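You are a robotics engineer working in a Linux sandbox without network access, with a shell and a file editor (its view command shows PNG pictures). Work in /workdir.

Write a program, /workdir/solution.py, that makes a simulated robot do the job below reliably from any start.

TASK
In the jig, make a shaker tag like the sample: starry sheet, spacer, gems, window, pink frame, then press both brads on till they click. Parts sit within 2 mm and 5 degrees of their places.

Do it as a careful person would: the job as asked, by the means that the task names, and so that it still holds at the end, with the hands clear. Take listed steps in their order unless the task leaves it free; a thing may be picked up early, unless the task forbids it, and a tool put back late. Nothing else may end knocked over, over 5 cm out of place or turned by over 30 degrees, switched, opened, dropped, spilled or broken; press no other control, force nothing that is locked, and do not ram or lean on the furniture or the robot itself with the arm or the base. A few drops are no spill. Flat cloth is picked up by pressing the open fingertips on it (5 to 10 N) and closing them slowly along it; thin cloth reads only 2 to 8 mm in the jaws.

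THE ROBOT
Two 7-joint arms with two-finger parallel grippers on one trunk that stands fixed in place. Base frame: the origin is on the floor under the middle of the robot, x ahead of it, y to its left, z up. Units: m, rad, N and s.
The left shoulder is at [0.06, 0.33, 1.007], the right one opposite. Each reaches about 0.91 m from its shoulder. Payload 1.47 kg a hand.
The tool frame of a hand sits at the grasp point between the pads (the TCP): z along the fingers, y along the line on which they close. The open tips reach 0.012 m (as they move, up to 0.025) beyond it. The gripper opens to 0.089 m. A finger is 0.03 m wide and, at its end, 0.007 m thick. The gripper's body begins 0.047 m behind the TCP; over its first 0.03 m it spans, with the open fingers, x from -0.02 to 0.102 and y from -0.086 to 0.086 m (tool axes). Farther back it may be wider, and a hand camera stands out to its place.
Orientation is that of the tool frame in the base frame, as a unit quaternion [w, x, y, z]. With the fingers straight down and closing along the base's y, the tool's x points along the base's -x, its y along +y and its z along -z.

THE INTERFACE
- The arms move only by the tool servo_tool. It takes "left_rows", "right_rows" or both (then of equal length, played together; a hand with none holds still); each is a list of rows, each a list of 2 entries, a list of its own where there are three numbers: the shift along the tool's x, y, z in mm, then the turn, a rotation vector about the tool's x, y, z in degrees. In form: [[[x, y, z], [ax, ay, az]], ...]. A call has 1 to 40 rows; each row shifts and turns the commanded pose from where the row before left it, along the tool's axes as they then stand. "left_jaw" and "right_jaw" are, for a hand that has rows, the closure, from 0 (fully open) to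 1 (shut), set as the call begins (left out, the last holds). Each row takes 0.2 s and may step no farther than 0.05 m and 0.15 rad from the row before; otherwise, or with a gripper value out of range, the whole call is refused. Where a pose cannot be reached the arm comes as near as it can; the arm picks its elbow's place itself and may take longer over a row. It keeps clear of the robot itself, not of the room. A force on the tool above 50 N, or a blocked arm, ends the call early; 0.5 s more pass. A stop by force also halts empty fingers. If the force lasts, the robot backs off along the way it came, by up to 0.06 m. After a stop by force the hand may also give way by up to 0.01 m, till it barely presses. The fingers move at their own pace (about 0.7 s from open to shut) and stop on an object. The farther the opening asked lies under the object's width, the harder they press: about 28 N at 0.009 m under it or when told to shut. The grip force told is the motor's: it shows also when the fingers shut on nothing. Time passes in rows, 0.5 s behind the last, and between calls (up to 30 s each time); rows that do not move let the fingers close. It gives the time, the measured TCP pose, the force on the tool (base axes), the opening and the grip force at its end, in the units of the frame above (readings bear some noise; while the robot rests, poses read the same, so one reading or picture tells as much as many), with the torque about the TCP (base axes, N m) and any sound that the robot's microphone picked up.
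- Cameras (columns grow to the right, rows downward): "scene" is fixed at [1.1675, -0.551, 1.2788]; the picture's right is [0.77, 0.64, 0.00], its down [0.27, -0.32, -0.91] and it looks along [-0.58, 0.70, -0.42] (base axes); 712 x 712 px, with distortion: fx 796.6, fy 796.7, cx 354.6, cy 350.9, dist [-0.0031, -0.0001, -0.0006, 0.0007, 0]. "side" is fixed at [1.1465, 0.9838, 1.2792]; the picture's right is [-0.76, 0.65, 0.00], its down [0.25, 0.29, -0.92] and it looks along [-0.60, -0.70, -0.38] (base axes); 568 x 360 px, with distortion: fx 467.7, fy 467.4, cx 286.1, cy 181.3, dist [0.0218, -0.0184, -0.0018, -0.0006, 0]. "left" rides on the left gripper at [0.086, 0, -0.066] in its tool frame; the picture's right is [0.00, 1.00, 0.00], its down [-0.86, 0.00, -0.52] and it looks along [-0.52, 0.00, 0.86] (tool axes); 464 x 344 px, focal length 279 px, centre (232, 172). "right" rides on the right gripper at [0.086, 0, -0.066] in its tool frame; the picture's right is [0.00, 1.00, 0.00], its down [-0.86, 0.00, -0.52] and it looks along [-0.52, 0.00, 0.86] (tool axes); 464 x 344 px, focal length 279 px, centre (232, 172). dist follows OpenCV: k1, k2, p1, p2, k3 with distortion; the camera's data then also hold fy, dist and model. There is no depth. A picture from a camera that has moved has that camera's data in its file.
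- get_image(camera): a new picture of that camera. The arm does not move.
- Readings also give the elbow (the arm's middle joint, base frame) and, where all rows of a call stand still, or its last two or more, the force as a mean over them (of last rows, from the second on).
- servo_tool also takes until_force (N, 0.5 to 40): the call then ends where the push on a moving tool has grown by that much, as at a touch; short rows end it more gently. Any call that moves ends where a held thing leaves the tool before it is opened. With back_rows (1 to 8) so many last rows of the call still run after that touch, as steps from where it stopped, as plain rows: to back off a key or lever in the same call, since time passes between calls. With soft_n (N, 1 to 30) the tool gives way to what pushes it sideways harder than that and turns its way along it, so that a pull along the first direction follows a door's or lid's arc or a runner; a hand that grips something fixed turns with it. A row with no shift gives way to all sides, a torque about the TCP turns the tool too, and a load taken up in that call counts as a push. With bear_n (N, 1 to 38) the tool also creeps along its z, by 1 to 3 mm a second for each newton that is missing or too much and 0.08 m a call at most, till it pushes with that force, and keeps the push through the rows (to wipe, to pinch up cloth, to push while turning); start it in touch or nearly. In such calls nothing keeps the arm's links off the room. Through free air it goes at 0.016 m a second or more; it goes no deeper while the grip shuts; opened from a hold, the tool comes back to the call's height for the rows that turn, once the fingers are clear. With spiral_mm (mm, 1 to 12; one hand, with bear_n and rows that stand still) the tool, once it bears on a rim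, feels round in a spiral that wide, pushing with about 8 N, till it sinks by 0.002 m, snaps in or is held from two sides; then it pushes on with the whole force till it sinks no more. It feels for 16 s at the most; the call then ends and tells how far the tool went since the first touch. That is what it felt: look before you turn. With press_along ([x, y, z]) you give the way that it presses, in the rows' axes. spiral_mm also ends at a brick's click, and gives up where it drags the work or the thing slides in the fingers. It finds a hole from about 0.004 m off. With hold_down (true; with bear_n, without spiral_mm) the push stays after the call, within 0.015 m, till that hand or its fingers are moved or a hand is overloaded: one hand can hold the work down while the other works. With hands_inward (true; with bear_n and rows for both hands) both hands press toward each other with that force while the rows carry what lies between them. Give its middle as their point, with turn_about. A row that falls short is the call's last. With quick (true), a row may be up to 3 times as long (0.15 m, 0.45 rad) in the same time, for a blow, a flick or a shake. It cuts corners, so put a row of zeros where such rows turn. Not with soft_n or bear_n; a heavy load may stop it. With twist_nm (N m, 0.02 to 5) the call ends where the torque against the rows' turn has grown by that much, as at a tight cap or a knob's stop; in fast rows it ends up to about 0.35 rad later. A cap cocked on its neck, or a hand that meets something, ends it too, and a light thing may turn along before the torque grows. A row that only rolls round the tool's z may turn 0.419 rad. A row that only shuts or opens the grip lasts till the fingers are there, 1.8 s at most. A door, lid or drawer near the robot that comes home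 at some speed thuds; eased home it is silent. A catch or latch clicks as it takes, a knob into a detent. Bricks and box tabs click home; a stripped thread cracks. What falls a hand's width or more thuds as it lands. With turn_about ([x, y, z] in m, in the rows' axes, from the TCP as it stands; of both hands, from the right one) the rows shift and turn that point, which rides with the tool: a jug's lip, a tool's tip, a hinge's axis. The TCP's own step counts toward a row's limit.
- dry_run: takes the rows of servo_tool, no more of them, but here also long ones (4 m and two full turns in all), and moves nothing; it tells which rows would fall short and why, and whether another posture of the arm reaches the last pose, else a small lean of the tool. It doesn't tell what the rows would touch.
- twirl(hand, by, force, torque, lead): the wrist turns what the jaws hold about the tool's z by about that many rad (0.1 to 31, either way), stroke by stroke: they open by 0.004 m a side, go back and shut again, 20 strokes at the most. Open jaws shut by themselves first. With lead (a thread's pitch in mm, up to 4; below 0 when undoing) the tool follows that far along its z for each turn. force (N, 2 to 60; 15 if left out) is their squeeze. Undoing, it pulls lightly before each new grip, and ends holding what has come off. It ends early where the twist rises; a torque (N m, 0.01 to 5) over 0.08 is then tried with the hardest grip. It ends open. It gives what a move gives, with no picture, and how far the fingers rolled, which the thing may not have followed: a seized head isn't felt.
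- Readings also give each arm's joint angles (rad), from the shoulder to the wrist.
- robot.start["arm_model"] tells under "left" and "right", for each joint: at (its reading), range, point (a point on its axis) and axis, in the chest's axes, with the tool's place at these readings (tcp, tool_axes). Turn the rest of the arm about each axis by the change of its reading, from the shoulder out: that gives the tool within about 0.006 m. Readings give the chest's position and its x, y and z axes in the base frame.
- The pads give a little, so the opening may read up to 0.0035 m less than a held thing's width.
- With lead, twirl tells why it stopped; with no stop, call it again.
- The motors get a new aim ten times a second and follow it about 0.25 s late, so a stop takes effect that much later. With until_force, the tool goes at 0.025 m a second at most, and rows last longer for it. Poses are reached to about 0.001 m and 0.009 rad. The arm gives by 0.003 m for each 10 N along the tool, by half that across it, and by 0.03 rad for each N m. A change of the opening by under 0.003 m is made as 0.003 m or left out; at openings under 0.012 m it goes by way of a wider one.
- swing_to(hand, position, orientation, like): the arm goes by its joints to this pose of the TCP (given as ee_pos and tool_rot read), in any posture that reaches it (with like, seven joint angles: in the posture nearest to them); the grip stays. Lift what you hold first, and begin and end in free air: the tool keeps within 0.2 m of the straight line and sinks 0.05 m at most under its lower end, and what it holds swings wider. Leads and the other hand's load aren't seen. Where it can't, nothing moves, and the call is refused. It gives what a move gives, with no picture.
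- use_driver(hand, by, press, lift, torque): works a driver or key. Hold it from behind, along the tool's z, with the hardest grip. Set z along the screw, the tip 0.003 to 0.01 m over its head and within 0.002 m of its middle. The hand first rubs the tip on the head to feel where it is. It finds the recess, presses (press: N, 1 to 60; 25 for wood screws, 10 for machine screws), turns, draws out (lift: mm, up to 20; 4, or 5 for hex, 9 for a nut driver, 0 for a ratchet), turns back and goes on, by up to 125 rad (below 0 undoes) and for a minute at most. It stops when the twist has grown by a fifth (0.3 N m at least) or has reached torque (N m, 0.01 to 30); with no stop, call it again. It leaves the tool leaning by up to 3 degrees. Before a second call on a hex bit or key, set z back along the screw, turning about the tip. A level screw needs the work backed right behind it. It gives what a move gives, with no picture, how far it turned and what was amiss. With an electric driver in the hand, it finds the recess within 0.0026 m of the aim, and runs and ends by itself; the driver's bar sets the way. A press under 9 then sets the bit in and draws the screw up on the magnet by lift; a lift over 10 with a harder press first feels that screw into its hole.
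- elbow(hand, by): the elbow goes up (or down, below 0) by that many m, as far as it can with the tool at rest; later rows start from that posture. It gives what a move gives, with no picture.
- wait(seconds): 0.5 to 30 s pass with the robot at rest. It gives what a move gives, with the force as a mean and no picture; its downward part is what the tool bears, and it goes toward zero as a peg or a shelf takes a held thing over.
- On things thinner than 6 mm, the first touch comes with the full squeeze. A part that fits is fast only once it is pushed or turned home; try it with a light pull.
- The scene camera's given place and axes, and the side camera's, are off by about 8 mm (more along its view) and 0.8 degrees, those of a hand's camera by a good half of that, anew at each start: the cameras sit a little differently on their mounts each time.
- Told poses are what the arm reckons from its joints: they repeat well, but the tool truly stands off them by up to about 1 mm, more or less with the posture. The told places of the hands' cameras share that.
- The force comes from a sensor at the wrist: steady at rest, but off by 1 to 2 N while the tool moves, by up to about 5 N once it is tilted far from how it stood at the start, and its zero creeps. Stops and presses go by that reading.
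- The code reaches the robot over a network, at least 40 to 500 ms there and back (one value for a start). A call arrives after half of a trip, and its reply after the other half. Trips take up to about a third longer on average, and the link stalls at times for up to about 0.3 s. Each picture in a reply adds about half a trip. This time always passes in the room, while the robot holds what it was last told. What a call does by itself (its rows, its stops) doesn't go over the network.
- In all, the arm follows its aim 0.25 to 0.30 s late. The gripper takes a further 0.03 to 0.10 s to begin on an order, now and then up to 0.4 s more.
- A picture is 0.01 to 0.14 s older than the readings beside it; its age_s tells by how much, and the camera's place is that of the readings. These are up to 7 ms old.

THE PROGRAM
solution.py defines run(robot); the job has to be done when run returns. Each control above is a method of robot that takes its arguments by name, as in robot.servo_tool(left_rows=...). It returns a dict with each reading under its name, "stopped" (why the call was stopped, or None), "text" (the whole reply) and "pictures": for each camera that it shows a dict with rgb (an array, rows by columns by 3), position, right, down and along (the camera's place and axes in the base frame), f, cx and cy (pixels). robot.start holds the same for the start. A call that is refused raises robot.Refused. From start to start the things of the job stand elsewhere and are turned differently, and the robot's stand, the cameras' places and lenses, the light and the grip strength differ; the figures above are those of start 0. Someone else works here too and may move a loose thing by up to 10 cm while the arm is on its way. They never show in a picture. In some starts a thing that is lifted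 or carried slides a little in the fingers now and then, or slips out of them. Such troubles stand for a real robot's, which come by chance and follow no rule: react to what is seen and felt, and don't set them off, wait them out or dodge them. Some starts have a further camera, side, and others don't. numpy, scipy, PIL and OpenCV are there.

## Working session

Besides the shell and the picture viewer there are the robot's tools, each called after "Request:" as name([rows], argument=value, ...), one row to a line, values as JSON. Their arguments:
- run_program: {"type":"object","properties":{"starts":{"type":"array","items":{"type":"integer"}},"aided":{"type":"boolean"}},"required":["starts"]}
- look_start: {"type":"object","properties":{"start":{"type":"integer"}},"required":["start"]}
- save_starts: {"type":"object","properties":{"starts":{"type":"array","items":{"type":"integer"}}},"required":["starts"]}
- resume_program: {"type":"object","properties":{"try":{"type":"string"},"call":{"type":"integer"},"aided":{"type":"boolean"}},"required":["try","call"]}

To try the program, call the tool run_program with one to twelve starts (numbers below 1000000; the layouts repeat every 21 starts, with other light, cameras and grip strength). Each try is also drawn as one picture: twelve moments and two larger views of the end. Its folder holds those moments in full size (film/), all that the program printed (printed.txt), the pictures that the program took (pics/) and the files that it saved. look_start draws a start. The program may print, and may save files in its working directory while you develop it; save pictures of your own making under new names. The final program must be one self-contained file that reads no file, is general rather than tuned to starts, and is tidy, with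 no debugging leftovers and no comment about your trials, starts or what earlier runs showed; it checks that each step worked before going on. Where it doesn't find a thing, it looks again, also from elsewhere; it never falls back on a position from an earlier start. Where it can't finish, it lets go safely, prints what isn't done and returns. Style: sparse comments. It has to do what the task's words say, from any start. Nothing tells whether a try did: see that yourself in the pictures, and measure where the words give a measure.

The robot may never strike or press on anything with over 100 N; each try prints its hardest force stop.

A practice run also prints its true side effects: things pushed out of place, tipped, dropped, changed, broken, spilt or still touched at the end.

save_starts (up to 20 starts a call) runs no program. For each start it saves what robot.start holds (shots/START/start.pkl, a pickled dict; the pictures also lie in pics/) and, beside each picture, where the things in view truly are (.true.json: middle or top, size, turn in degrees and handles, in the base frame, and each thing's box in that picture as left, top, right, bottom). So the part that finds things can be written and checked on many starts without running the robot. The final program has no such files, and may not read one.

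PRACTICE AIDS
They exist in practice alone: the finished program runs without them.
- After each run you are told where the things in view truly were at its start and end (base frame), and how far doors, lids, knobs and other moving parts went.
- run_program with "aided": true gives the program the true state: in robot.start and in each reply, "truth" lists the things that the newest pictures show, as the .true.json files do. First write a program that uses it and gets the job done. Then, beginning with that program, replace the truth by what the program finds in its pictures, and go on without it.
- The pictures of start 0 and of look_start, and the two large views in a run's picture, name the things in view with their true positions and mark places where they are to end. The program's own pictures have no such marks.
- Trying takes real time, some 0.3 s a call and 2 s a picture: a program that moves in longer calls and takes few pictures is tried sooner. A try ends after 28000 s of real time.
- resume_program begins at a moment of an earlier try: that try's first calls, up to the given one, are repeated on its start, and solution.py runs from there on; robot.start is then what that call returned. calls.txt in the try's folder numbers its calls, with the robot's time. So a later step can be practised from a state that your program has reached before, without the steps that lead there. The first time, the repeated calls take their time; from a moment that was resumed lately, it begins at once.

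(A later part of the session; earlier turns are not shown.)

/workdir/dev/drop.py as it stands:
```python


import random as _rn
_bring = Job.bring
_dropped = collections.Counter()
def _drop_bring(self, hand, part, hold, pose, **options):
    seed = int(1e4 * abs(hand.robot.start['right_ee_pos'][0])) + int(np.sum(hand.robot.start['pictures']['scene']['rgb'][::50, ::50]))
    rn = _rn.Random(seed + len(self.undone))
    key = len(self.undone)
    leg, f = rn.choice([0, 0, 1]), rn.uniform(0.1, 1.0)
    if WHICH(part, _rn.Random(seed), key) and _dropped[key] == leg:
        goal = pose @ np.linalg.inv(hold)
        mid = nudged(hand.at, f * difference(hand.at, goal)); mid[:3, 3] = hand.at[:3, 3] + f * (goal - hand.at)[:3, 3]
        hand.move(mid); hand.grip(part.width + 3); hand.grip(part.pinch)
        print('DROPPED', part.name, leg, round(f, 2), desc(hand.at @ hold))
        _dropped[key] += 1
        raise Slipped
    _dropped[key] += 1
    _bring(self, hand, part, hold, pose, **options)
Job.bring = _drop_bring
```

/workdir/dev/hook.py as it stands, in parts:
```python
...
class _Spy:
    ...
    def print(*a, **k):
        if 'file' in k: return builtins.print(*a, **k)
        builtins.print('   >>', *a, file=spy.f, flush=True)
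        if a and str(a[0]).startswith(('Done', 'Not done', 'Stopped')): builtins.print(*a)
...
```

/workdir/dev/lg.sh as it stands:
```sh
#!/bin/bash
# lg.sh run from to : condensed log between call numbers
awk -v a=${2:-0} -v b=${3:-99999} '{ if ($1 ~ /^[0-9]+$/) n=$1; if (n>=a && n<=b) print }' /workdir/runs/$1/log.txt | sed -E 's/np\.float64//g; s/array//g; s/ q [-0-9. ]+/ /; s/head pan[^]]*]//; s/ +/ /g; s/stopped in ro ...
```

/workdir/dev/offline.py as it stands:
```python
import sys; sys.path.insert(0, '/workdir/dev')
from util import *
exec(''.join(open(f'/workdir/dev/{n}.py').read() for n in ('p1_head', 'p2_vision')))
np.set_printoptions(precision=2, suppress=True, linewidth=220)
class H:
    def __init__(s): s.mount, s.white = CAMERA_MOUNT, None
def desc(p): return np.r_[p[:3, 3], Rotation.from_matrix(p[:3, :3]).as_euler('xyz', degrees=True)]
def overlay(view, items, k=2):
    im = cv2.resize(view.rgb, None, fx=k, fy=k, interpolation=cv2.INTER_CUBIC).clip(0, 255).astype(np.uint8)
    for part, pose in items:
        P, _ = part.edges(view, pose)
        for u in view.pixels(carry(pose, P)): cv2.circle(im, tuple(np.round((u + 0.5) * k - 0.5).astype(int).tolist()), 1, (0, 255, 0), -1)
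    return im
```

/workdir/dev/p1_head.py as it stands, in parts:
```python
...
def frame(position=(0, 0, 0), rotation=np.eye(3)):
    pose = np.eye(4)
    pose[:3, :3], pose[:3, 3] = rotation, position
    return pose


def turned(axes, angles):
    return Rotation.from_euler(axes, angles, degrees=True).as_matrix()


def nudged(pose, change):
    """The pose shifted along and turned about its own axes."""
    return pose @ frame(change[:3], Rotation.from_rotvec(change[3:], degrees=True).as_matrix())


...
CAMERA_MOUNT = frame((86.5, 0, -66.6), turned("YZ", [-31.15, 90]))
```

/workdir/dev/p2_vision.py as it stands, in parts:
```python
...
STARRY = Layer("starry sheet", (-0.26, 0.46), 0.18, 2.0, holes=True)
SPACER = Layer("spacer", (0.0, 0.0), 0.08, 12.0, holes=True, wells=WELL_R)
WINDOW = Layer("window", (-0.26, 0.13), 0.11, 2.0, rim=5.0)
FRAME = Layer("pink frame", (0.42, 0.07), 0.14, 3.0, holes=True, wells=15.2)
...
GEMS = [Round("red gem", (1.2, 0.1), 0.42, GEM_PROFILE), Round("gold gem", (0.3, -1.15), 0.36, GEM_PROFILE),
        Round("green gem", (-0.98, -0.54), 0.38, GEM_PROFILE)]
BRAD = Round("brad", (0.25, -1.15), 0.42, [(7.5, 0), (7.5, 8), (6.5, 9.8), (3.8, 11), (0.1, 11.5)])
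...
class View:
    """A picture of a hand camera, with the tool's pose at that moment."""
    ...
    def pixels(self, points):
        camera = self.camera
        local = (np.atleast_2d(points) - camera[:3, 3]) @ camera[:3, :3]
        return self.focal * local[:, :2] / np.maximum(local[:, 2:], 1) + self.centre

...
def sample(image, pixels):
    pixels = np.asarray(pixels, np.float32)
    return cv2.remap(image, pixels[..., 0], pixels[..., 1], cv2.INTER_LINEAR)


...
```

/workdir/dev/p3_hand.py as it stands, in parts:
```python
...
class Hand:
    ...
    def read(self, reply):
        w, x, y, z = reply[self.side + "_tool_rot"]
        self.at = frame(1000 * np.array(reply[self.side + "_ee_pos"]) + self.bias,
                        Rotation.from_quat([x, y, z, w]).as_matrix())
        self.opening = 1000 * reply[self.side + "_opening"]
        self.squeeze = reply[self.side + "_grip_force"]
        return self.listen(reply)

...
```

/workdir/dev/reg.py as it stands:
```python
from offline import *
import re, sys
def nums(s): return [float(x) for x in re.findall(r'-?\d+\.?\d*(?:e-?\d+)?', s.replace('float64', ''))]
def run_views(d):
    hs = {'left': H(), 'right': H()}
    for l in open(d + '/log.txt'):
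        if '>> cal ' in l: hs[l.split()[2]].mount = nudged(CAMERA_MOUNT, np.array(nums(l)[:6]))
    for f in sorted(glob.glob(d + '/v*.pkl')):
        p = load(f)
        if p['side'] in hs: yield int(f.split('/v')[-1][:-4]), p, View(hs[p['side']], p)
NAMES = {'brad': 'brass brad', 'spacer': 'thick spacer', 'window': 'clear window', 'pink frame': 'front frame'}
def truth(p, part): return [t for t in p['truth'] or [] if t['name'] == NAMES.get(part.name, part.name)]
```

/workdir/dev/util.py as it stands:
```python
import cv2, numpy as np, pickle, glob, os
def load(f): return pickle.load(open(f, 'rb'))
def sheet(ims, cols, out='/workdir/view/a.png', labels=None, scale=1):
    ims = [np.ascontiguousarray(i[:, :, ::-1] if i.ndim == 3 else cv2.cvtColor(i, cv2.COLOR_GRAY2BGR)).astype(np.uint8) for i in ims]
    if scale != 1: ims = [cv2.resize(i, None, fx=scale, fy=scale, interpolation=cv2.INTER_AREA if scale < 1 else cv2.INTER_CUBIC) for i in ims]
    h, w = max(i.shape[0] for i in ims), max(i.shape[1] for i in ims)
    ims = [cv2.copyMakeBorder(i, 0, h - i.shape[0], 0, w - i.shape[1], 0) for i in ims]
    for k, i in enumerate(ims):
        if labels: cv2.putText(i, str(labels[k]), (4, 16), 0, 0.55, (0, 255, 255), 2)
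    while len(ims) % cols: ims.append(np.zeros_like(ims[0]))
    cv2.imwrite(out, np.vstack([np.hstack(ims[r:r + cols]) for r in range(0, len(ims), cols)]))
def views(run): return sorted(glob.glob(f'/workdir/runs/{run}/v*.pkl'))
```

```bash
cd /workdir/dev && python - <<'E'
from offline import *
L=[('022_start37',136),('022_start37',139),('022_start36',136),('022_start35',321),('022_start35',233),('022_start34',438)]
sheet([255*(load(f'/workdir/runs/{r}/v{n:03d}.pkl')['rgb']/255)**0.7 for r,n in L],3,labels=[r[-2:]+':%d'%n for r,n in L])
for r,n in L[2:]:
    print(r,[(t['name'],t['centre'],t['size'],t['yaw'],t['tilt'],t['foot_top_z']) for t in load(f'/workdir/runs/{r}/v{n:03d}.pkl')['truth'] if t['name'] in('gem tray','brad tray','tag jig') or (('gem' in t['name'] or 'brad' in t['name']) and t['centre'][2]<.767)])
E
grep -n "force on the tool" ../runs/022_start37/log.txt | cut -c1-250; ./lg.sh 022_start37 174 195 | cut -c1-120
```

```text
022_start36 [('red gem', [0.644, 0.186, 0.764], [0.02, 0.02, 0.011], -92.0, 0, [0.759, 0.77]), ('tag jig', [0.695, 0.12, 0.764], [0.11, 0.2, 0.01], -90.0, 0, [0.759, 0.768]), ('gem tray', [0.662, 0.352, 0.765], [0.24, 0.19, 0.013], -89.0, 0, [0.759, 0.772]), ('brad tray', [0.678, -0.101, 0.765], [0.24, 0.19, 0.013], -97.0, 0, [0.759, 0.772])]
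022_start35 [('green gem', [0.666, 0.079, 0.764], [0.02, 0.02, 0.011], -87.0, 0, [0.759, 0.77]), ('tag jig', [0.645, -0.03, 0.764], [0.11, 0.2, 0.01], -90.0, 0, [0.759, 0.768]), ('gem tray', [0.62, 0.206, 0.765], [0.24, 0.19, 0.013], -56.0, 0, [0.759, 0.772])]
022_start35 [('tag jig', [0.645, -0.03, 0.764], [0.11, 0.2, 0.01], -90.0, 0, [0.759, 0.768]), ('gem tray', [0.619, 0.206, 0.765], [0.24, 0.19, 0.013], -56.0, 0, [0.759, 0.772])]
022_start34 [('brass brad', [0.685, -0.113, 0.765], [0.015, 0.015, 0.012], -81.0, 0, [0.759, 0.77]), ('brad tray', [0.68, -0.242, 0.765], [0.24, 0.19, 0.013], -96.0, 0, [0.759, 0.772]), ('tag jig', [0.695, 0.02, 0.764], [0.11, 0.2, 0.01], -90.0, 0, [0.759, 0.768]), ('gem tray', [0.688, 0.241, 0.765], [0.24, 0.19, 0.013], -73.0, 0, [0.759, 0.772])]
256:190 servo l t312 689.2 274.3 793.0 F [-0.4, 0.1, 0.1] o15.6 g0 q 0.2 0.8 -0.2 1.5 0.1 0.9 -0.1 {'jaw': 0.89} stops so far: 1, the hardest at 50 N stopped in row 1 (left hand): the force on the tool passed its limit at 50 N (the readings are from 
174 IMG left
 >> spot red gem [(([688.48, 272.77, 759.72]), 0.47), (([688.53, 272.7 , 759.72]), 0.46)]
 >> triangulated [689.05 273.54 761.16] 0.01
 >> PUT red gem left [689.05 273.54 761.16 0. 0. 54.87] lean 0
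175 servo l t284 689.7 275.1 829.9 F [-0.5, 0.2, -0.3] o30.8 g0 
176 servo l t286 689.5 275.6 808.4 F [-0.4, 0.1, 0.2] o30.8 g0 {'until_force': 4}
177 servo l t291 690.1 275.1 790.5 F [-0.6, 0.3, 0.5] o30.8 g0 {'until_force': 3} row 18 : FORCE
 >> floor True 5.21 766.4
 >> BLOCKED
 >> PICK FAILED
178 servo l t292 690.1 275.1 790.5 F [-0.7, 0.4, 0.2] o30.8 g0 {'jaw': 0.66}
 >> spot red gem []
 >> spot red gem [(([636.31, 322.41, 763.57]), 0.49)]
179 servo l t294 690.2 275.4 829.8 F [-0.7, 0.2, -0.3] o30.8 g0 
180 servo l t297 634.3 280.2 830.2 F [-0.5, -0.1, -0.1] o30.8 g0 {'jaw': 0.66}
182 IMG left
 >> spot red gem [(([688.96, 273.28, 761.16]), 0.35), (([688.95, 273.3 , 761.16]), 0.35)]
183 servo l t300 689.9 274.3 830.5 F [-0.3, 0.4, 0.2] o30.8 g0 {'jaw': 0.66}
185 IMG left
 >> spot red gem [(([689.05, 273.08, 761.16]), 0.43), (([688.68, 273.16, 761.16]), 0.42)]
 >> triangulated [688.87 273.2 760.87] 0.15
 >> PUT red gem left [688.87 273.2 760.87 0. 0. -5.16] lean 0
186 servo l t303 689.5 274.3 830.0 F [-0.6, 0.1, -0.2] o30.8 g0 
187 servo l t305 690.0 274.1 808.5 F [-0.5, 0.3, -0.1] o30.8 g0 {'until_force': 4}
188 servo l t310 690.0 273.6 787.5 F [-0.4, 0.3, 0.2] o30.8 g0 {'until_force': 3} row 20 : FORCE
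 >> floor True 2.51 763.4
189 servo l t311 689.5 274.6 791.7 F [-0.6, 0.3, -0.1] o30.8 g0 
190 servo l t312 689.2 274.3 793.0 F [-0.4, 0.1, 0.1] o15.6 g0 {'jaw': 0.89} stops so far: 1, the hardest at 50 N row 1 
 >> PICK FAILED
191 servo l t314 690.1 274.8 792.5 F [-0.5, 0.1, -0.1] o30.8 g0 {'jaw': 0.66} stops so far: 1, the hardest at 50 N
 >> Stopped: the red gem could not be put in its place.
192 servo l t317 689.9 274.7 890.3 F [-0.8, 0.2, -0.5] o30.8 g0 stops so far: 1, the hardest at 50 N
193 swing l t319 520.3 521.7 981.3 F [-1.1, 0.6, -0.7] o30.8 g0 stops so far: 1, the hardest at 50 N
 >> Not done: red gem, gold gem, green gem, window, pink frame, brad, brad.
```

View /workdir/view/a.png

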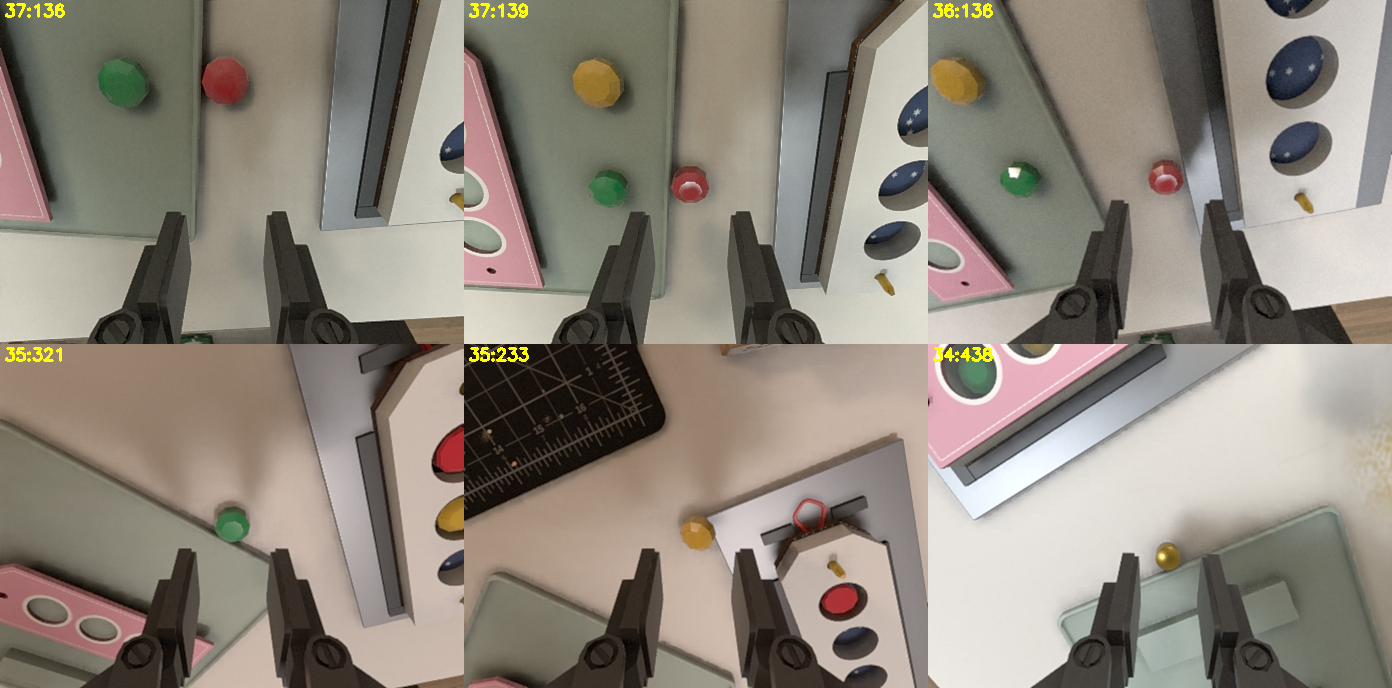

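```bash
cd /workdir/dev && cat > e1.py <<'E'
from reg import *
import random
def clutter(view, part, pose, thr=0.035):
    slopes = np.hypot(*(cv2.Sobel(cv2.GaussianBlur(view.logs,(0,0),0.8), -1, *axis, scale=1 / 8) for axis in ((1, 0), (0, 1)))).max(axis=2)
    return slopes
items=[]
for d in sorted(glob.glob('/workdir/runs/02[012]*')):
    L=open(d+'/log.txt').read().split('\n'); imgs=[]
    for l in L:
        if ' IMG ' in l: imgs.append(int(l.split()[0]))
        if '>> PUT' in l:
            part=next(q for q in GEMS+[BRAD,STARRY,SPACER,WINDOW,FRAME] if 'PUT '+q.name in l); c=nums(l)
            items.append((d,imgs[-2] if isinstance(part,Round) else imgs[-1],part,frame(c[:3],turned('xyz',c[3:6]))))
random.seed(1)
R=[i for i in items if isinstance(i[2],Round)]
pick=random.sample([i for i in R if '022' not in i[0]],18)+random.sample([i for i in R if '022' in i[0]],10)
ims=[];lab=[]
for d,n,part,pose in pick:
    hs={'left':H(),'right':H()}
    for l in open(d+'/log.txt'):
        if '>> cal ' in l: hs[l.split()[2]].mount = nudged(CAMERA_MOUNT, np.array(nums(l)[:6]))
    p=load(d+'/v%03d.pkl'%n); v=View(hs[p['side']],p)
    g=np.dstack(np.meshgrid(np.arange(-36,36,.33),np.arange(-36,36,.33)))[...,::-1]*-1
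    px=v.pixels(np.c_[g.reshape(-1,2),np.full(g.size//2,6)]+pose[:3,3]).reshape(g.shape)
    im=sample(v.rgb,px); s=sample(clutter(v,part,pose),px)
    im=255*(im/im.max())**.7
    im[s>0.025]=(255,255,0); im[s>0.04]=(255,0,255)
    ims.append(im); lab.append(d[-2:]+':%d'%n)
sheet(ims,7,labels=lab)
E
python e1.py
```

```text
(no output)
```

View /workdir/view/a.png

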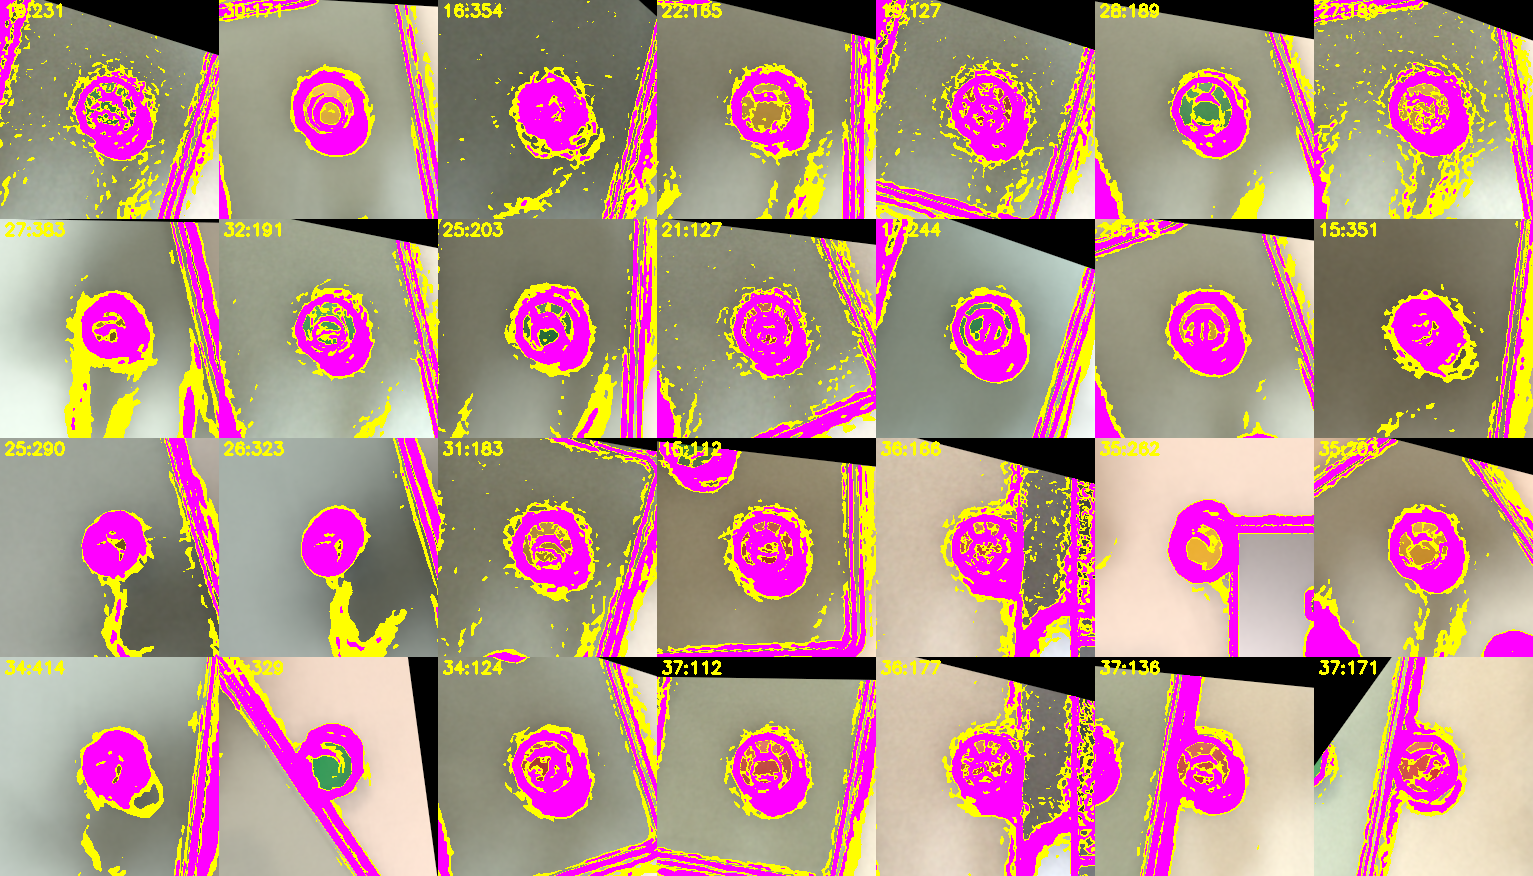

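```bash
cd /workdir; ls; ls dev; wc -l dev/p*.py; cat dev/build.sh; cat dev/bdrop.sh
```

```text
dev
pics
runs
shots
solution.py
start0
view
base.py
bdrop.sh
build.sh
colstat.py
drop.py
e1.py
ed.py
exp.py
g1.py
g2.py
g3.py
hook.py
layouts.py
lg.sh
meas.pkl
measure.py
n1.py
offline.py
old_p2.txt
old_p4.txt
p1_head.py
p2_vision.py
p3_hand.py
p4_job.py
pr.py
r1.py
reg.py
summ.py
t1.py
t10.py
t11.py
t12.py
t2.py
t3.py
t4.py
t5.py
t6.py
t7.py
t8.py
t9.py
util.py
   80 dev/p1_head.py
  400 dev/p2_vision.py
   97 dev/p3_hand.py
  538 dev/p4_job.py
   11 dev/pr.py
 1126 total
#!/bin/bash
cd /workdir
if [ "$1" = final ]; then cat dev/p1_head.py dev/p2_vision.py dev/p3_hand.py dev/p4_job.py | grep -v '# dbg$' > solution.py
else cat dev/p1_head.py dev/p2_vision.py dev/p3_hand.py dev/p4_job.py dev/hook.py > solution.py; fi
python -m py_compile solution.py; rm -rf __pycache__
#!/bin/bash
cd /workdir/dev; (cat p1_head.py p2_vision.py p3_hand.py p4_job.py drop.py; echo "WHICH = lambda part, rn, key: $1"; cat hook.py) > ../solution.py
```

```bash
cd /workdir; cat dev/p1_head.py dev/p2_vision.py
```

```text
"""Assembles a shaker tag in its jig, guided by the two hand cameras.

Lengths are in mm and angles in degrees. Poses are 4x4 matrices in the base
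frame. A flat part's frame lies on its top face, with x toward the pointed end.
"""
import collections
import copy
import itertools

import cv2
import numpy as np
from scipy.spatial.transform import Rotation

HALF_LENGTH, HALF_WIDTH, CHAMFER = 75.0, 28.0, 14.0
HOLE_X, HOLE_R, WELL_X, WELL_R = 61.0, 2.75, 34.0, 13.8
OUTLINE = np.array([(-HALF_LENGTH, -HALF_WIDTH), (HALF_LENGTH - CHAMFER, -HALF_WIDTH),
                    (HALF_LENGTH, CHAMFER - HALF_WIDTH), (HALF_LENGTH, HALF_WIDTH - CHAMFER),
                    (HALF_LENGTH - CHAMFER, HALF_WIDTH), (-HALF_LENGTH, HALF_WIDTH)])
FULL_OPEN, FINGER_HALF_WIDTH = 89.0, 15.0
UP = np.array([0.0, 0.0, 1.0])


class Stuck(Exception):
    """The job cannot go on."""


class Slipped(Exception):
    """A part has left the fingers."""


# ---------------------------------------------------------------- poses

def frame(position=(0, 0, 0), rotation=np.eye(3)):
    pose = np.eye(4)
    pose[:3, :3], pose[:3, 3] = rotation, position
    return pose


def turned(axes, angles):
    return Rotation.from_euler(axes, angles, degrees=True).as_matrix()


def nudged(pose, change):
    """The pose shifted along and turned about its own axes."""
    return pose @ frame(change[:3], Rotation.from_rotvec(change[3:], degrees=True).as_matrix())


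def shifted(pose, by):
    return frame(pose[:3, 3] + by, pose[:3, :3])


def carry(pose, points):
    return np.asarray(points, float) @ pose[:3, :3].T + pose[:3, 3]


def difference(a, b):
    """Shift and turn from pose a to pose b, in a's axes."""
    step = np.linalg.inv(a) @ b
    return np.r_[step[:3, 3], Rotation.from_matrix(step[:3, :3]).as_rotvec(degrees=True)]


def heading(pose):
    return np.degrees(np.arctan2(pose[1, 0], pose[0, 0]))


def slope(pose):
    return np.degrees(np.arccos(np.clip(pose[2, 2], -1, 1)))


def attitude(yaw, lean):
    """Fingers down and leaning toward yaw, with the camera on that side."""
    return turned("ZYX", [yaw, -lean, 180])


def finger_length(opening):
    """How far the tips reach beyond the TCP; the fingers swing on links."""
    return np.sqrt(55.0 ** 2 - (opening / 2 - 9.0) ** 2) - 30.6


CAMERA_MOUNT = frame((86.5, 0, -66.6), turned("YZ", [-31.15, 90]))


# ---------------------------------------------------------------- the parts' shapes

def polygon_edge(corners, spacing=4.0):
    """Points along a counter-clockwise polygon, and their outward normals."""
    points, normals = [], []
    for a, b in zip(corners, np.roll(corners, -1, axis=0)):
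        length = np.linalg.norm(b - a)
        along = np.linspace(2.5, length - 2.5, int(length / spacing))[:, None] / length
        points.append(a + along * (b - a))
        normals.append(np.tile([b[1] - a[1], a[0] - b[0]], (len(along), 1)) / length)
    return np.vstack(points), np.vstack(normals)


def circle(count):
    angles = np.arange(count) * 2 * np.pi / count
    return np.c_[np.cos(angles), np.sin(angles)]


def inset(margin):
    cut = margin * np.tan(np.pi / 8)
    return OUTLINE + [(margin, margin), (-cut, margin), (-margin, cut),
                      (-margin, -cut), (-cut, -margin), (margin, -margin)]


class Shape:
    """Points on edges and the edges' directions there, with the inside on their left."""

    def edges(self, view, pose):
        """The points, and their outward normals in the picture."""
        way = view.pixels(carry(pose, self.points + 0.1 * self.tangents)) - view.pixels(carry(pose, self.points))
        return self.points, way[:, ::-1] * (-1, 1) / np.linalg.norm(way, axis=1)[:, None]


class Part:
    """A kind of part. Its colour is (log red/green, log blue/green) against white."""

    def __init__(self, name, colour, tolerance, thickness):
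        self.name, self.colour, self.tolerance, self.thickness = name, colour, tolerance, thickness


class Layer(Part, Shape):
    width = 2 * HALF_WIDTH

    def __init__(self, *part, holes=False, wells=0.0, rim=0.0):
        super().__init__(*part)
        self.wells, self.rim = wells, rim
        self.gape, self.pinch = self.width + 14, self.width - (3 if self.thickness < 3 else 9)
        edges = [polygon_edge(OUTLINE)]
        if rim:
            points, normals = polygon_edge(inset(rim))
            edges.append((points, -normals))
        rounds = [(x, HOLE_R, 8) for x in (-HOLE_X, HOLE_X) if holes]
        rounds += [(x, wells, 16) for x in (-WELL_X, 0, WELL_X) if wells]
        edges += [((x, 0) + radius * circle(count), -circle(count)) for x, radius, count in rounds]
        self.points, normals = (np.pad(np.vstack(rows), ((0, 0), (0, 1))) for rows in zip(*edges))
        self.tangents = np.cross(UP, normals)

    def stencil(self, yaw, cell):
        """Weights that sum to one on the part's face and to minus one beside it."""
        half = int(88 / cell)

        def filled(polygon):
            image = np.zeros((2 * half + 1,) * 2, np.uint8)
            corners = polygon @ turned("z", yaw)[:2, :2].T / cell + half
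            return cv2.fillPoly(image, [np.round(16 * corners).astype(np.int32)], 255, cv2.LINE_AA, 4) / 255

        face, beside = filled(inset(1)), filled(inset(-7)) - filled(inset(-1))
        if self.rim:
            face, beside = face - filled(inset(self.rim)), beside + filled(inset(self.rim + 1)) - filled(inset(11))
        if self.wells:
            wells = sum(filled((x, 0) + self.wells * circle(24)) for x in (-WELL_X, 0, WELL_X))
            face, beside = face - wells, beside + 3 * wells
        return (face / face.sum() - beside / beside.sum()).astype(np.float32)


class Round(Part):
    """A solid of revolution; its frame lies in the middle of its foot."""

    def __init__(self, name, colour, tolerance, profile):
        super().__init__(name, colour, tolerance, profile[-1][1])
        self.width, self.shoulder = 2 * profile[0][0], profile[1][1] * UP
        self.gape, self.pinch = self.width + 11, self.width - 10
        self.points = np.vstack([np.c_[radius * circle(48), np.full(48, z)] for radius, z in profile])

    def outline(self, view, pose):
        """Pixels on the outlines of the whole and of its head, and their outward normals."""
        pixels, normals = view.pixels(carry(pose, self.points)), circle(36)
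        rims = [some[(some @ normals.T).argmax(axis=0)] for some in (pixels, pixels[48:])]
        return np.vstack(rims), np.vstack([normals, normals])


class Fingers(Shape):
    """The straight edges that the hand's camera sees of its wide open fingers."""

    def __init__(self):
        lines = [((15, 6.0, -1.05), (15, 3.3, -1.05), 5), ((11, 0.72, 0.33), (-9, 0.72, 0.33), 10),
                 ((-16.17, 0.72, -6), (-16.17, 0.72, -20), 10), ((15, 7.47, -11), (15, 7.47, -2), 8)]
        points = np.vstack([np.linspace(*line) for line in lines]) + (0, FULL_OPEN / 2, finger_length(FULL_OPEN))
        tangents = np.vstack([np.tile(np.subtract(b, a) / np.linalg.norm(np.subtract(b, a)), (count, 1))
                              for a, b, count in lines])
        self.points = np.vstack([points, points * (1, -1, 1)])
        self.tangents = np.vstack([tangents, tangents * (-1, 1, -1)])


FINGERS = Fingers()
BACK = Layer("tag back", (0.17, -0.31), 0.12, 4.0)
STARRY = Layer("starry sheet", (-0.26, 0.46), 0.18, 2.0, holes=True)
SPACER = Layer("spacer", (0.0, 0.0), 0.08, 12.0, holes=True, wells=WELL_R)
WINDOW = Layer("window", (-0.26, 0.13), 0.11, 2.0, rim=5.0)
FRAME = Layer("pink frame", (0.42, 0.07), 0.14, 3.0, holes=True, wells=15.2)
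GEM_PROFILE = [(9.8, 0), (9.8, 7), (5.5, 11)]
GEMS = [Round("red gem", (1.2, 0.1), 0.42, GEM_PROFILE), Round("gold gem", (0.3, -1.15), 0.36, GEM_PROFILE),
        Round("green gem", (-0.98, -0.54), 0.38, GEM_PROFILE)]
BRAD = Round("brad", (0.25, -1.15), 0.42, [(7.5, 0), (7.5, 8), (6.5, 9.8), (3.8, 11), (0.1, 11.5)])


# ---------------------------------------------------------------- seeing

class View:
    """A picture of a hand camera, with the tool's pose at that moment."""

    def __init__(self, hand, picture):
        self.hand, self.focal = hand, picture["f"]
        self.centre = np.array([picture["cx"], picture["cy"]]) - 0.5
        axes = Rotation.from_matrix(np.transpose([picture[k] for k in ("right", "down", "along")]))
        self.tool = frame(1000 * np.array(picture["position"]), axes.as_matrix()) @ np.linalg.inv(CAMERA_MOUNT)
        self.rgb = cv2.GaussianBlur(np.asarray(picture["rgb"], np.float32), (0, 0), 0.7)
        self.size = np.array(self.rgb.shape[1::-1])
        self.light, self.logs = self.rgb[..., 1], np.log(self.rgb + 8)
        logs = np.log(cv2.GaussianBlur(self.rgb, (0, 0), 0.7) + 4)
        chroma = logs[..., [0, 2]] - logs[..., [1]]
        if hand.white is None:
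            hand.white = np.median(chroma[self.light > np.median(self.light)], axis=0)
        self.chroma = chroma - hand.white
        self.hidden = np.zeros(self.light.shape, np.float32)
        self.cache = {}

    @property
    def camera(self):
        return self.tool @ self.hand.mount

    def pixels(self, points):
        camera = self.camera
        local = (np.atleast_2d(points) - camera[:3, 3]) @ camera[:3, :3]
        return self.focal * local[:, :2] / np.maximum(local[:, 2:], 1) + self.centre

    def ray(self, pixel):
        return self.camera[:3, :3] @ np.r_[(np.asarray(pixel) - self.centre) / self.focal, 1]

    def point(self, pixel, height):
        origin, ray = self.camera[:3, 3], self.ray(pixel)
        return origin + ray * (height - origin[2]) / min(ray[2], -0.2)

    def hide(self, points):
        """Leaves out of account what lies behind the hull of these points."""
        hull = cv2.convexHull(np.round(self.pixels(points)).astype(np.int32))
        cv2.polylines(cv2.fillConvexPoly(self.hidden, hull, 1), [hull], True, 1, 9)

    def shows(self, pixels, margin=3):
        inside = ((pixels > margin) & (pixels < self.size - 1 - margin)).all(axis=1)
        return inside & (sample(self.hidden, pixels[None])[0] == 0)

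    def scale(self, point):
        """Pixels per mm at this point."""
        return self.focal / max((point - self.camera[:3, 3]) @ self.camera[:3, 2], 20)

    def likeness(self, part):
        """From 0 to 1, how much each pixel has the part's colour."""
        if part not in self.cache:
            chroma = self.chroma
            if isinstance(part, Round):
                excess = np.linalg.norm(chroma, axis=2, keepdims=True) / np.linalg.norm(part.colour)
                chroma = chroma / np.maximum(excess, 1)
            like = np.exp(-((chroma - part.colour) ** 2).sum(axis=2) / (2 * part.tolerance ** 2))
            if part is SPACER:
                brightest = cv2.blur(cv2.dilate(self.light, np.ones((21, 21))), (11, 11))
                like *= np.minimum(self.light / (0.9 * brightest + 1), 1) ** 3 * np.clip(self.light / 30 - 1, 0, 1)
            self.cache[part] = like.astype(np.float32)
        return self.cache[part]


def sample(image, pixels):
    pixels = np.asarray(pixels, np.float32)
    return cv2.remap(image, pixels[..., 0], pixels[..., 1], cv2.INTER_LINEAR)


def match_edges(view, part, pose, reach):
    """Finds the part's edges within reach (pixels) of where the pose puts them.

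    Far searches go by colour, near ones by contrast, which is more exact.
    """
    points, normals = part.edges(view, pose)
    pixels = view.pixels(carry(pose, points))
    steps = np.arange(-reach - 1, reach + 1.1, 0.25)
    lines = pixels[:, None] + steps[:, None] * normals[:, None]
    like = view.likeness(part)
    if reach > 2:
        profile = sample(like, lines)
        strength = (profile[:, :-8] - profile[:, 8:]) * (1 - 0.4 * (steps[4:-4] / reach) ** 2)
        steps, least = steps[4:-4], 0.12
    else:
        profile = sample(view.rgb, lines)
        strength = np.linalg.norm(profile[:, :-4] - profile[:, 4:], axis=2)
        steps, least = steps[2:-2], 3.0
    rows, best = np.arange(len(points)), strength.argmax(axis=1)
    inner = np.clip(best, 1, len(steps) - 2)
    before, peak, after = (strength[rows, inner + k] for k in (-1, 0, 1))
    offsets = steps[inner] + 0.125 * np.clip((before - after) / np.minimum(before - 2 * peak + after, -1e-6), -1, 1)
    found = pixels + offsets[:, None] * normals
    inside = sample(like, found[:, None] - np.array([[1.5], [2.5], [3.5]]) * normals[:, None]).max(axis=1)
    good = (best == inner) & (peak > least) & (inside > 0.25) & view.shows(found)
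    return points[good], found[good], normals[good]


def misfit(view, pose, matches):
    points, found, normals = matches
    return ((view.pixels(carry(pose, points)) - found) * normals).sum(axis=1)


def solve(residuals, guess, spread, noise):
    """Robust least squares, with a prior of the given spread around zero."""
    guess, prior = np.array(guess, float), 1 / np.square(spread)
    for _ in range(4):
        errors = residuals(guess)
        slopes = np.array([residuals(guess + 0.01 * unit) - errors for unit in np.eye(len(guess))]) / 0.01
        weighted = slopes / (noise ** 2 + errors ** 2)
        guess -= np.linalg.solve(weighted @ slopes.T + np.diag(prior), weighted @ errors + prior * guess)
    return guess


def fit(view, part, guess, spread, reach=5.0):
    """Refines a pose that is good to about reach (mm); also gives the share of edges that fit."""
    change = np.zeros(6)
    widest = max(reach * view.scale(guess[:3, 3]), 4)
    for window in (widest, widest, max(widest / 2, 3), 3, 1.5, 1.5):
        matches = match_edges(view, part, nudged(guess, change), window)
        if len(matches[0]) < 8:
            return guess, 0.0
        change = solve(lambda c: misfit(view, nudged(guess, c), matches), change, spread, window / 4)
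    pose = nudged(guess, change)
    return pose, (abs(misfit(view, pose, matches)) < 0.8).sum() / len(part.edges(view, pose)[0])


def find_layer(view, part, height, near=None, cell=2.0):
    """Searches the whole picture for a layer that lies about level at this height."""
    corners = np.array([view.point(corner * view.size, height)[:2] for corner in np.ndindex(2, 2)])
    below = view.point(view.centre, height)[:2]
    low, high = np.maximum(corners.min(axis=0), below - 300), np.minimum(corners.max(axis=0), below + 300)
    grid = np.dstack(np.meshgrid(*(np.arange(a - 20, b + 20, cell) for a, b in zip(low, high))))
    pixels = view.pixels(np.c_[grid.reshape(-1, 2), np.full(grid.size // 2, height)]).reshape(grid.shape)
    top = sample(view.likeness(part), pixels)
    peaks = []
    for yaw in range(0, 360, 5):
        _, score, _, (column, row) = cv2.minMaxLoc(
            cv2.filter2D(top, -1, part.stencil(yaw, cell), borderType=cv2.BORDER_CONSTANT))
        peaks.append((score, yaw, *grid[row, column]))
    score, yaw, x, y = max(peaks)
    guesses = [frame((x, y, height), turned("z", yaw + flip)) for flip in (0, 180) if score > 0.2]
    guesses += [] if near is None else [near]
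    return max((fit(view, part, guess, (10, 10, 8, 3, 3, 10)) for guess in guesses),
               key=lambda result: result[1], default=(None, 0.0))


def centroid(contour):
    moments = cv2.moments(contour)
    return np.array([moments["m10"], moments["m01"]]) / max(moments["m00"], 1e-6)


def pinpoint(view, part, guess, reach):
    """Slides a round part's outline, by up to reach (mm), to where the contrast across it is best."""
    outline, normals = part.outline(view, guess)
    tangents = normals[:, ::-1] * (-1, 1)
    shift = np.zeros(2)
    for step, count in ((1.0, int(reach * view.scale(guess[:3, 3])) + 1), (0.2, 5)):
        shifts = shift + step * (np.array(list(np.ndindex(2 * count + 1, 2 * count + 1))) - count)
        pixels = outline + shifts[:, None]
        across, along = (np.linalg.norm(sample(view.logs, pixels + way) - sample(view.logs, pixels - way), axis=2)
                         for way in (normals, tangents))
        scores = (np.sqrt(across) - np.sqrt(along)).mean(axis=1)
        shift = shifts[scores.argmax()]
    head = guess[:3, 3] + part.shoulder
    return shifted(guess, view.point(view.pixels(head)[0] + shift, head[2]) - head), scores.max()


def looks_like(view, part, pose):
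    """Whether the outline is filled with the part's colour, or a glint, and stands out by it."""
    outline, _ = part.outline(view, pose)
    middle = outline.mean(axis=0)
    rings = middle + np.array([0.2, 0.4, 0.6, 0.8, 1.35, 1.5])[:, None, None] * (outline - middle)
    like, light = sample(view.likeness(part), rings), sample(view.rgb, rings[:4]).max(axis=2)
    coloured = like[:4] > 0.3
    if coloured.mean() < 0.15 or not view.shows(outline, 0).all():
        return False
    filled = coloured | (light > 1.1 * np.median(light[coloured]))
    return filled.mean() > 0.75 and like[2:4].mean() > like[4:].mean() + 0.2


def find_rounds(view, part, height, near=None):
    """All gems or brads of a kind that stand at about this height, the clearest first."""
    mask = cv2.morphologyEx((view.likeness(part) > 0.3).astype(np.uint8), cv2.MORPH_CLOSE, np.ones((3, 3)))
    guesses = [] if near is None else [near]
    for contour in cv2.findContours(mask, cv2.RETR_EXTERNAL, cv2.CHAIN_APPROX_SIMPLE)[0]:
        hull = cv2.convexHull(contour)
        area = cv2.contourArea(hull) + cv2.arcLength(hull, True) / 2
        guess = frame(view.point(centroid(hull), height + 6) - 6 * UP)
        if area > 30 and 0.3 < area / (np.pi * (view.scale(guess[:3, 3]) * part.width / 2) ** 2) < 2.4:
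            guesses.append(guess)
    rival = {GEMS[1]: BRAD, BRAD: GEMS[1]}.get(part)
    found = []
    for guess in guesses:
        pose, score = pinpoint(view, part, guess, 4)
        lead = score - pinpoint(view, rival, guess, 4)[1] if rival else 0
        if score > 0.22 and looks_like(view, part, pose) and lead > -0.1:
            found.append((pose, score + 2 * lead))
    return sorted(found, key=lambda result: -result[1])


def triangulate(sightings):
    """Where the lines of sight to a round part meet, and by how much they miss."""
    rows, sides = [], []
    for view, pose in sightings:
        origin = view.camera[:3, 3] - 7 * UP
        ray = pose[:3, 3] - origin
        rows.append(np.eye(3) - np.outer(ray, ray) / (ray @ ray))
        sides.append(rows[-1] @ origin)
    point, miss = np.linalg.lstsq(np.vstack(rows), np.hstack(sides), rcond=None)[:2]
    return point, np.sqrt(miss.sum())


def calibrate(hand, sightings):
    """Fits the camera's mount and the level tag back's pose to pictures from several sides.

    The fingertips, which stay dark in all pictures, give the camera's offset.
    Also gives the share of their edges that fit.
    """
    blend = copy.copy(sightings[0][0])
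    blend.rgb = np.max([view.rgb for view, _ in sightings], axis=0)
    blend.cache = {FINGERS: np.clip(2 - 2.5 * blend.rgb[..., 1] / np.median(blend.rgb[..., 1]), 0, 1)}
    fingers, support = fit(blend, FINGERS, blend.tool, (8, 8, 8, 0.5, 0.5, 0.5), 9)
    matches = match_edges(blend, FINGERS, fingers, 1.5)
    seen = [np.linalg.inv(view.camera) @ pose for view, pose in sightings]
    guess = frame(sightings[0][1][:3, 3], turned("z", heading(sightings[0][1])))

    def residuals(change):
        hand.mount = nudged(CAMERA_MOUNT, change[:6])
        errors = [difference(nudged(guess, change[6:]), view.camera @ pose) / (0.7, 0.7, 0.7, 0.35, 0.35, 0.2)
                  for (view, _), pose in zip(sightings, seen)]
        return np.concatenate(errors + [misfit(blend, blend.tool, matches) / 0.5])

    change = np.zeros(12)
    for noise in (30, 5, 1.5):
        change = solve(residuals, change, (8, 8, 8, 0.7, 0.7, 0.7, 50, 50, 50, 0.01, 0.01, 9), noise)
    residuals(change)
    return nudged(guess, change[6:]), support


def find_sample(view, lowest):
    """A pink face with three wells in a row, at any tilt and above the given height."""
    mask = (view.likeness(FRAME) > 0.3).astype(np.uint8)
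    contours, nesting = cv2.findContours(mask, cv2.RETR_CCOMP, cv2.CHAIN_APPROX_NONE)
    holes = {}
    for index, contour in enumerate(contours):
        if nesting[0, index, 3] >= 0 and cv2.contourArea(contour) > 60:
            holes.setdefault(nesting[0, index, 3], []).append(contour)
    guesses = []
    for group in holes.values():
        for pair in itertools.permutations(sorted(group, key=cv2.contourArea)[-4:], 2):
            rays = [view.ray(centroid(hole)) for hole in pair]
            widths = [max(cv2.minAreaRect(hole)[1]) for hole in pair]
            depth = 2 * FRAME.wells * view.focal / np.mean(widths)
            if not 1.5 < depth * np.linalg.norm(rays[0] - rays[1]) / WELL_X < 2.4:
                continue
            ahead = (rays[0] - rays[1]) / np.linalg.norm(rays[0] - rays[1])
            side = np.cross(ahead, rays[0]) / np.linalg.norm(np.cross(ahead, rays[0]))
            guesses.append(frame(view.camera[:3, 3] + depth * np.mean(rays, axis=0),
                                 np.c_[ahead, side, np.cross(ahead, side)]))
    found = []
    for pose in guesses:
        for reach in (7, 3):
            pose, support = fit(view, FRAME, pose, (10, 10, 20, 15, 15, 10), reach)
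        corners = view.pixels(carry(pose, [(x, y, 0) for x in (-70, 70) for y in (-23, 23)]))
        square, pointed = sample(view.likeness(FRAME), corners.reshape(2, 2, 2)).mean(axis=1)
        if support > 0.5 and square > pointed + 0.15 and pose[2, 3] > lowest:
            found.append((pose, support))
    return max(found, key=lambda result: result[1], default=(None, 0))[0]


def gem_evidence(view, pose):
    """For each well of the sample, from the pointed end on, how much it shows of each gem's colour."""
    disc = np.vstack([radius * circle(4 * radius) for radius in range(1, 10)])
    hues = np.array([gem.colour for gem in GEMS])
    hues /= np.linalg.norm(hues, axis=1)[:, None]
    rows = []
    for x in (WELL_X, 0, -WELL_X):
        chroma = sample(view.chroma, view.pixels(carry(pose, np.c_[disc + (x, 0), np.full(len(disc), -5)]))[None])[0]
        strength = np.linalg.norm(chroma, axis=1)[:, None]
        rows.append((np.minimum(strength, 0.4) * np.exp(8 * (chroma @ hues.T / (strength + 1e-6) - 1))).mean(axis=0))
    return np.array(rows)
```

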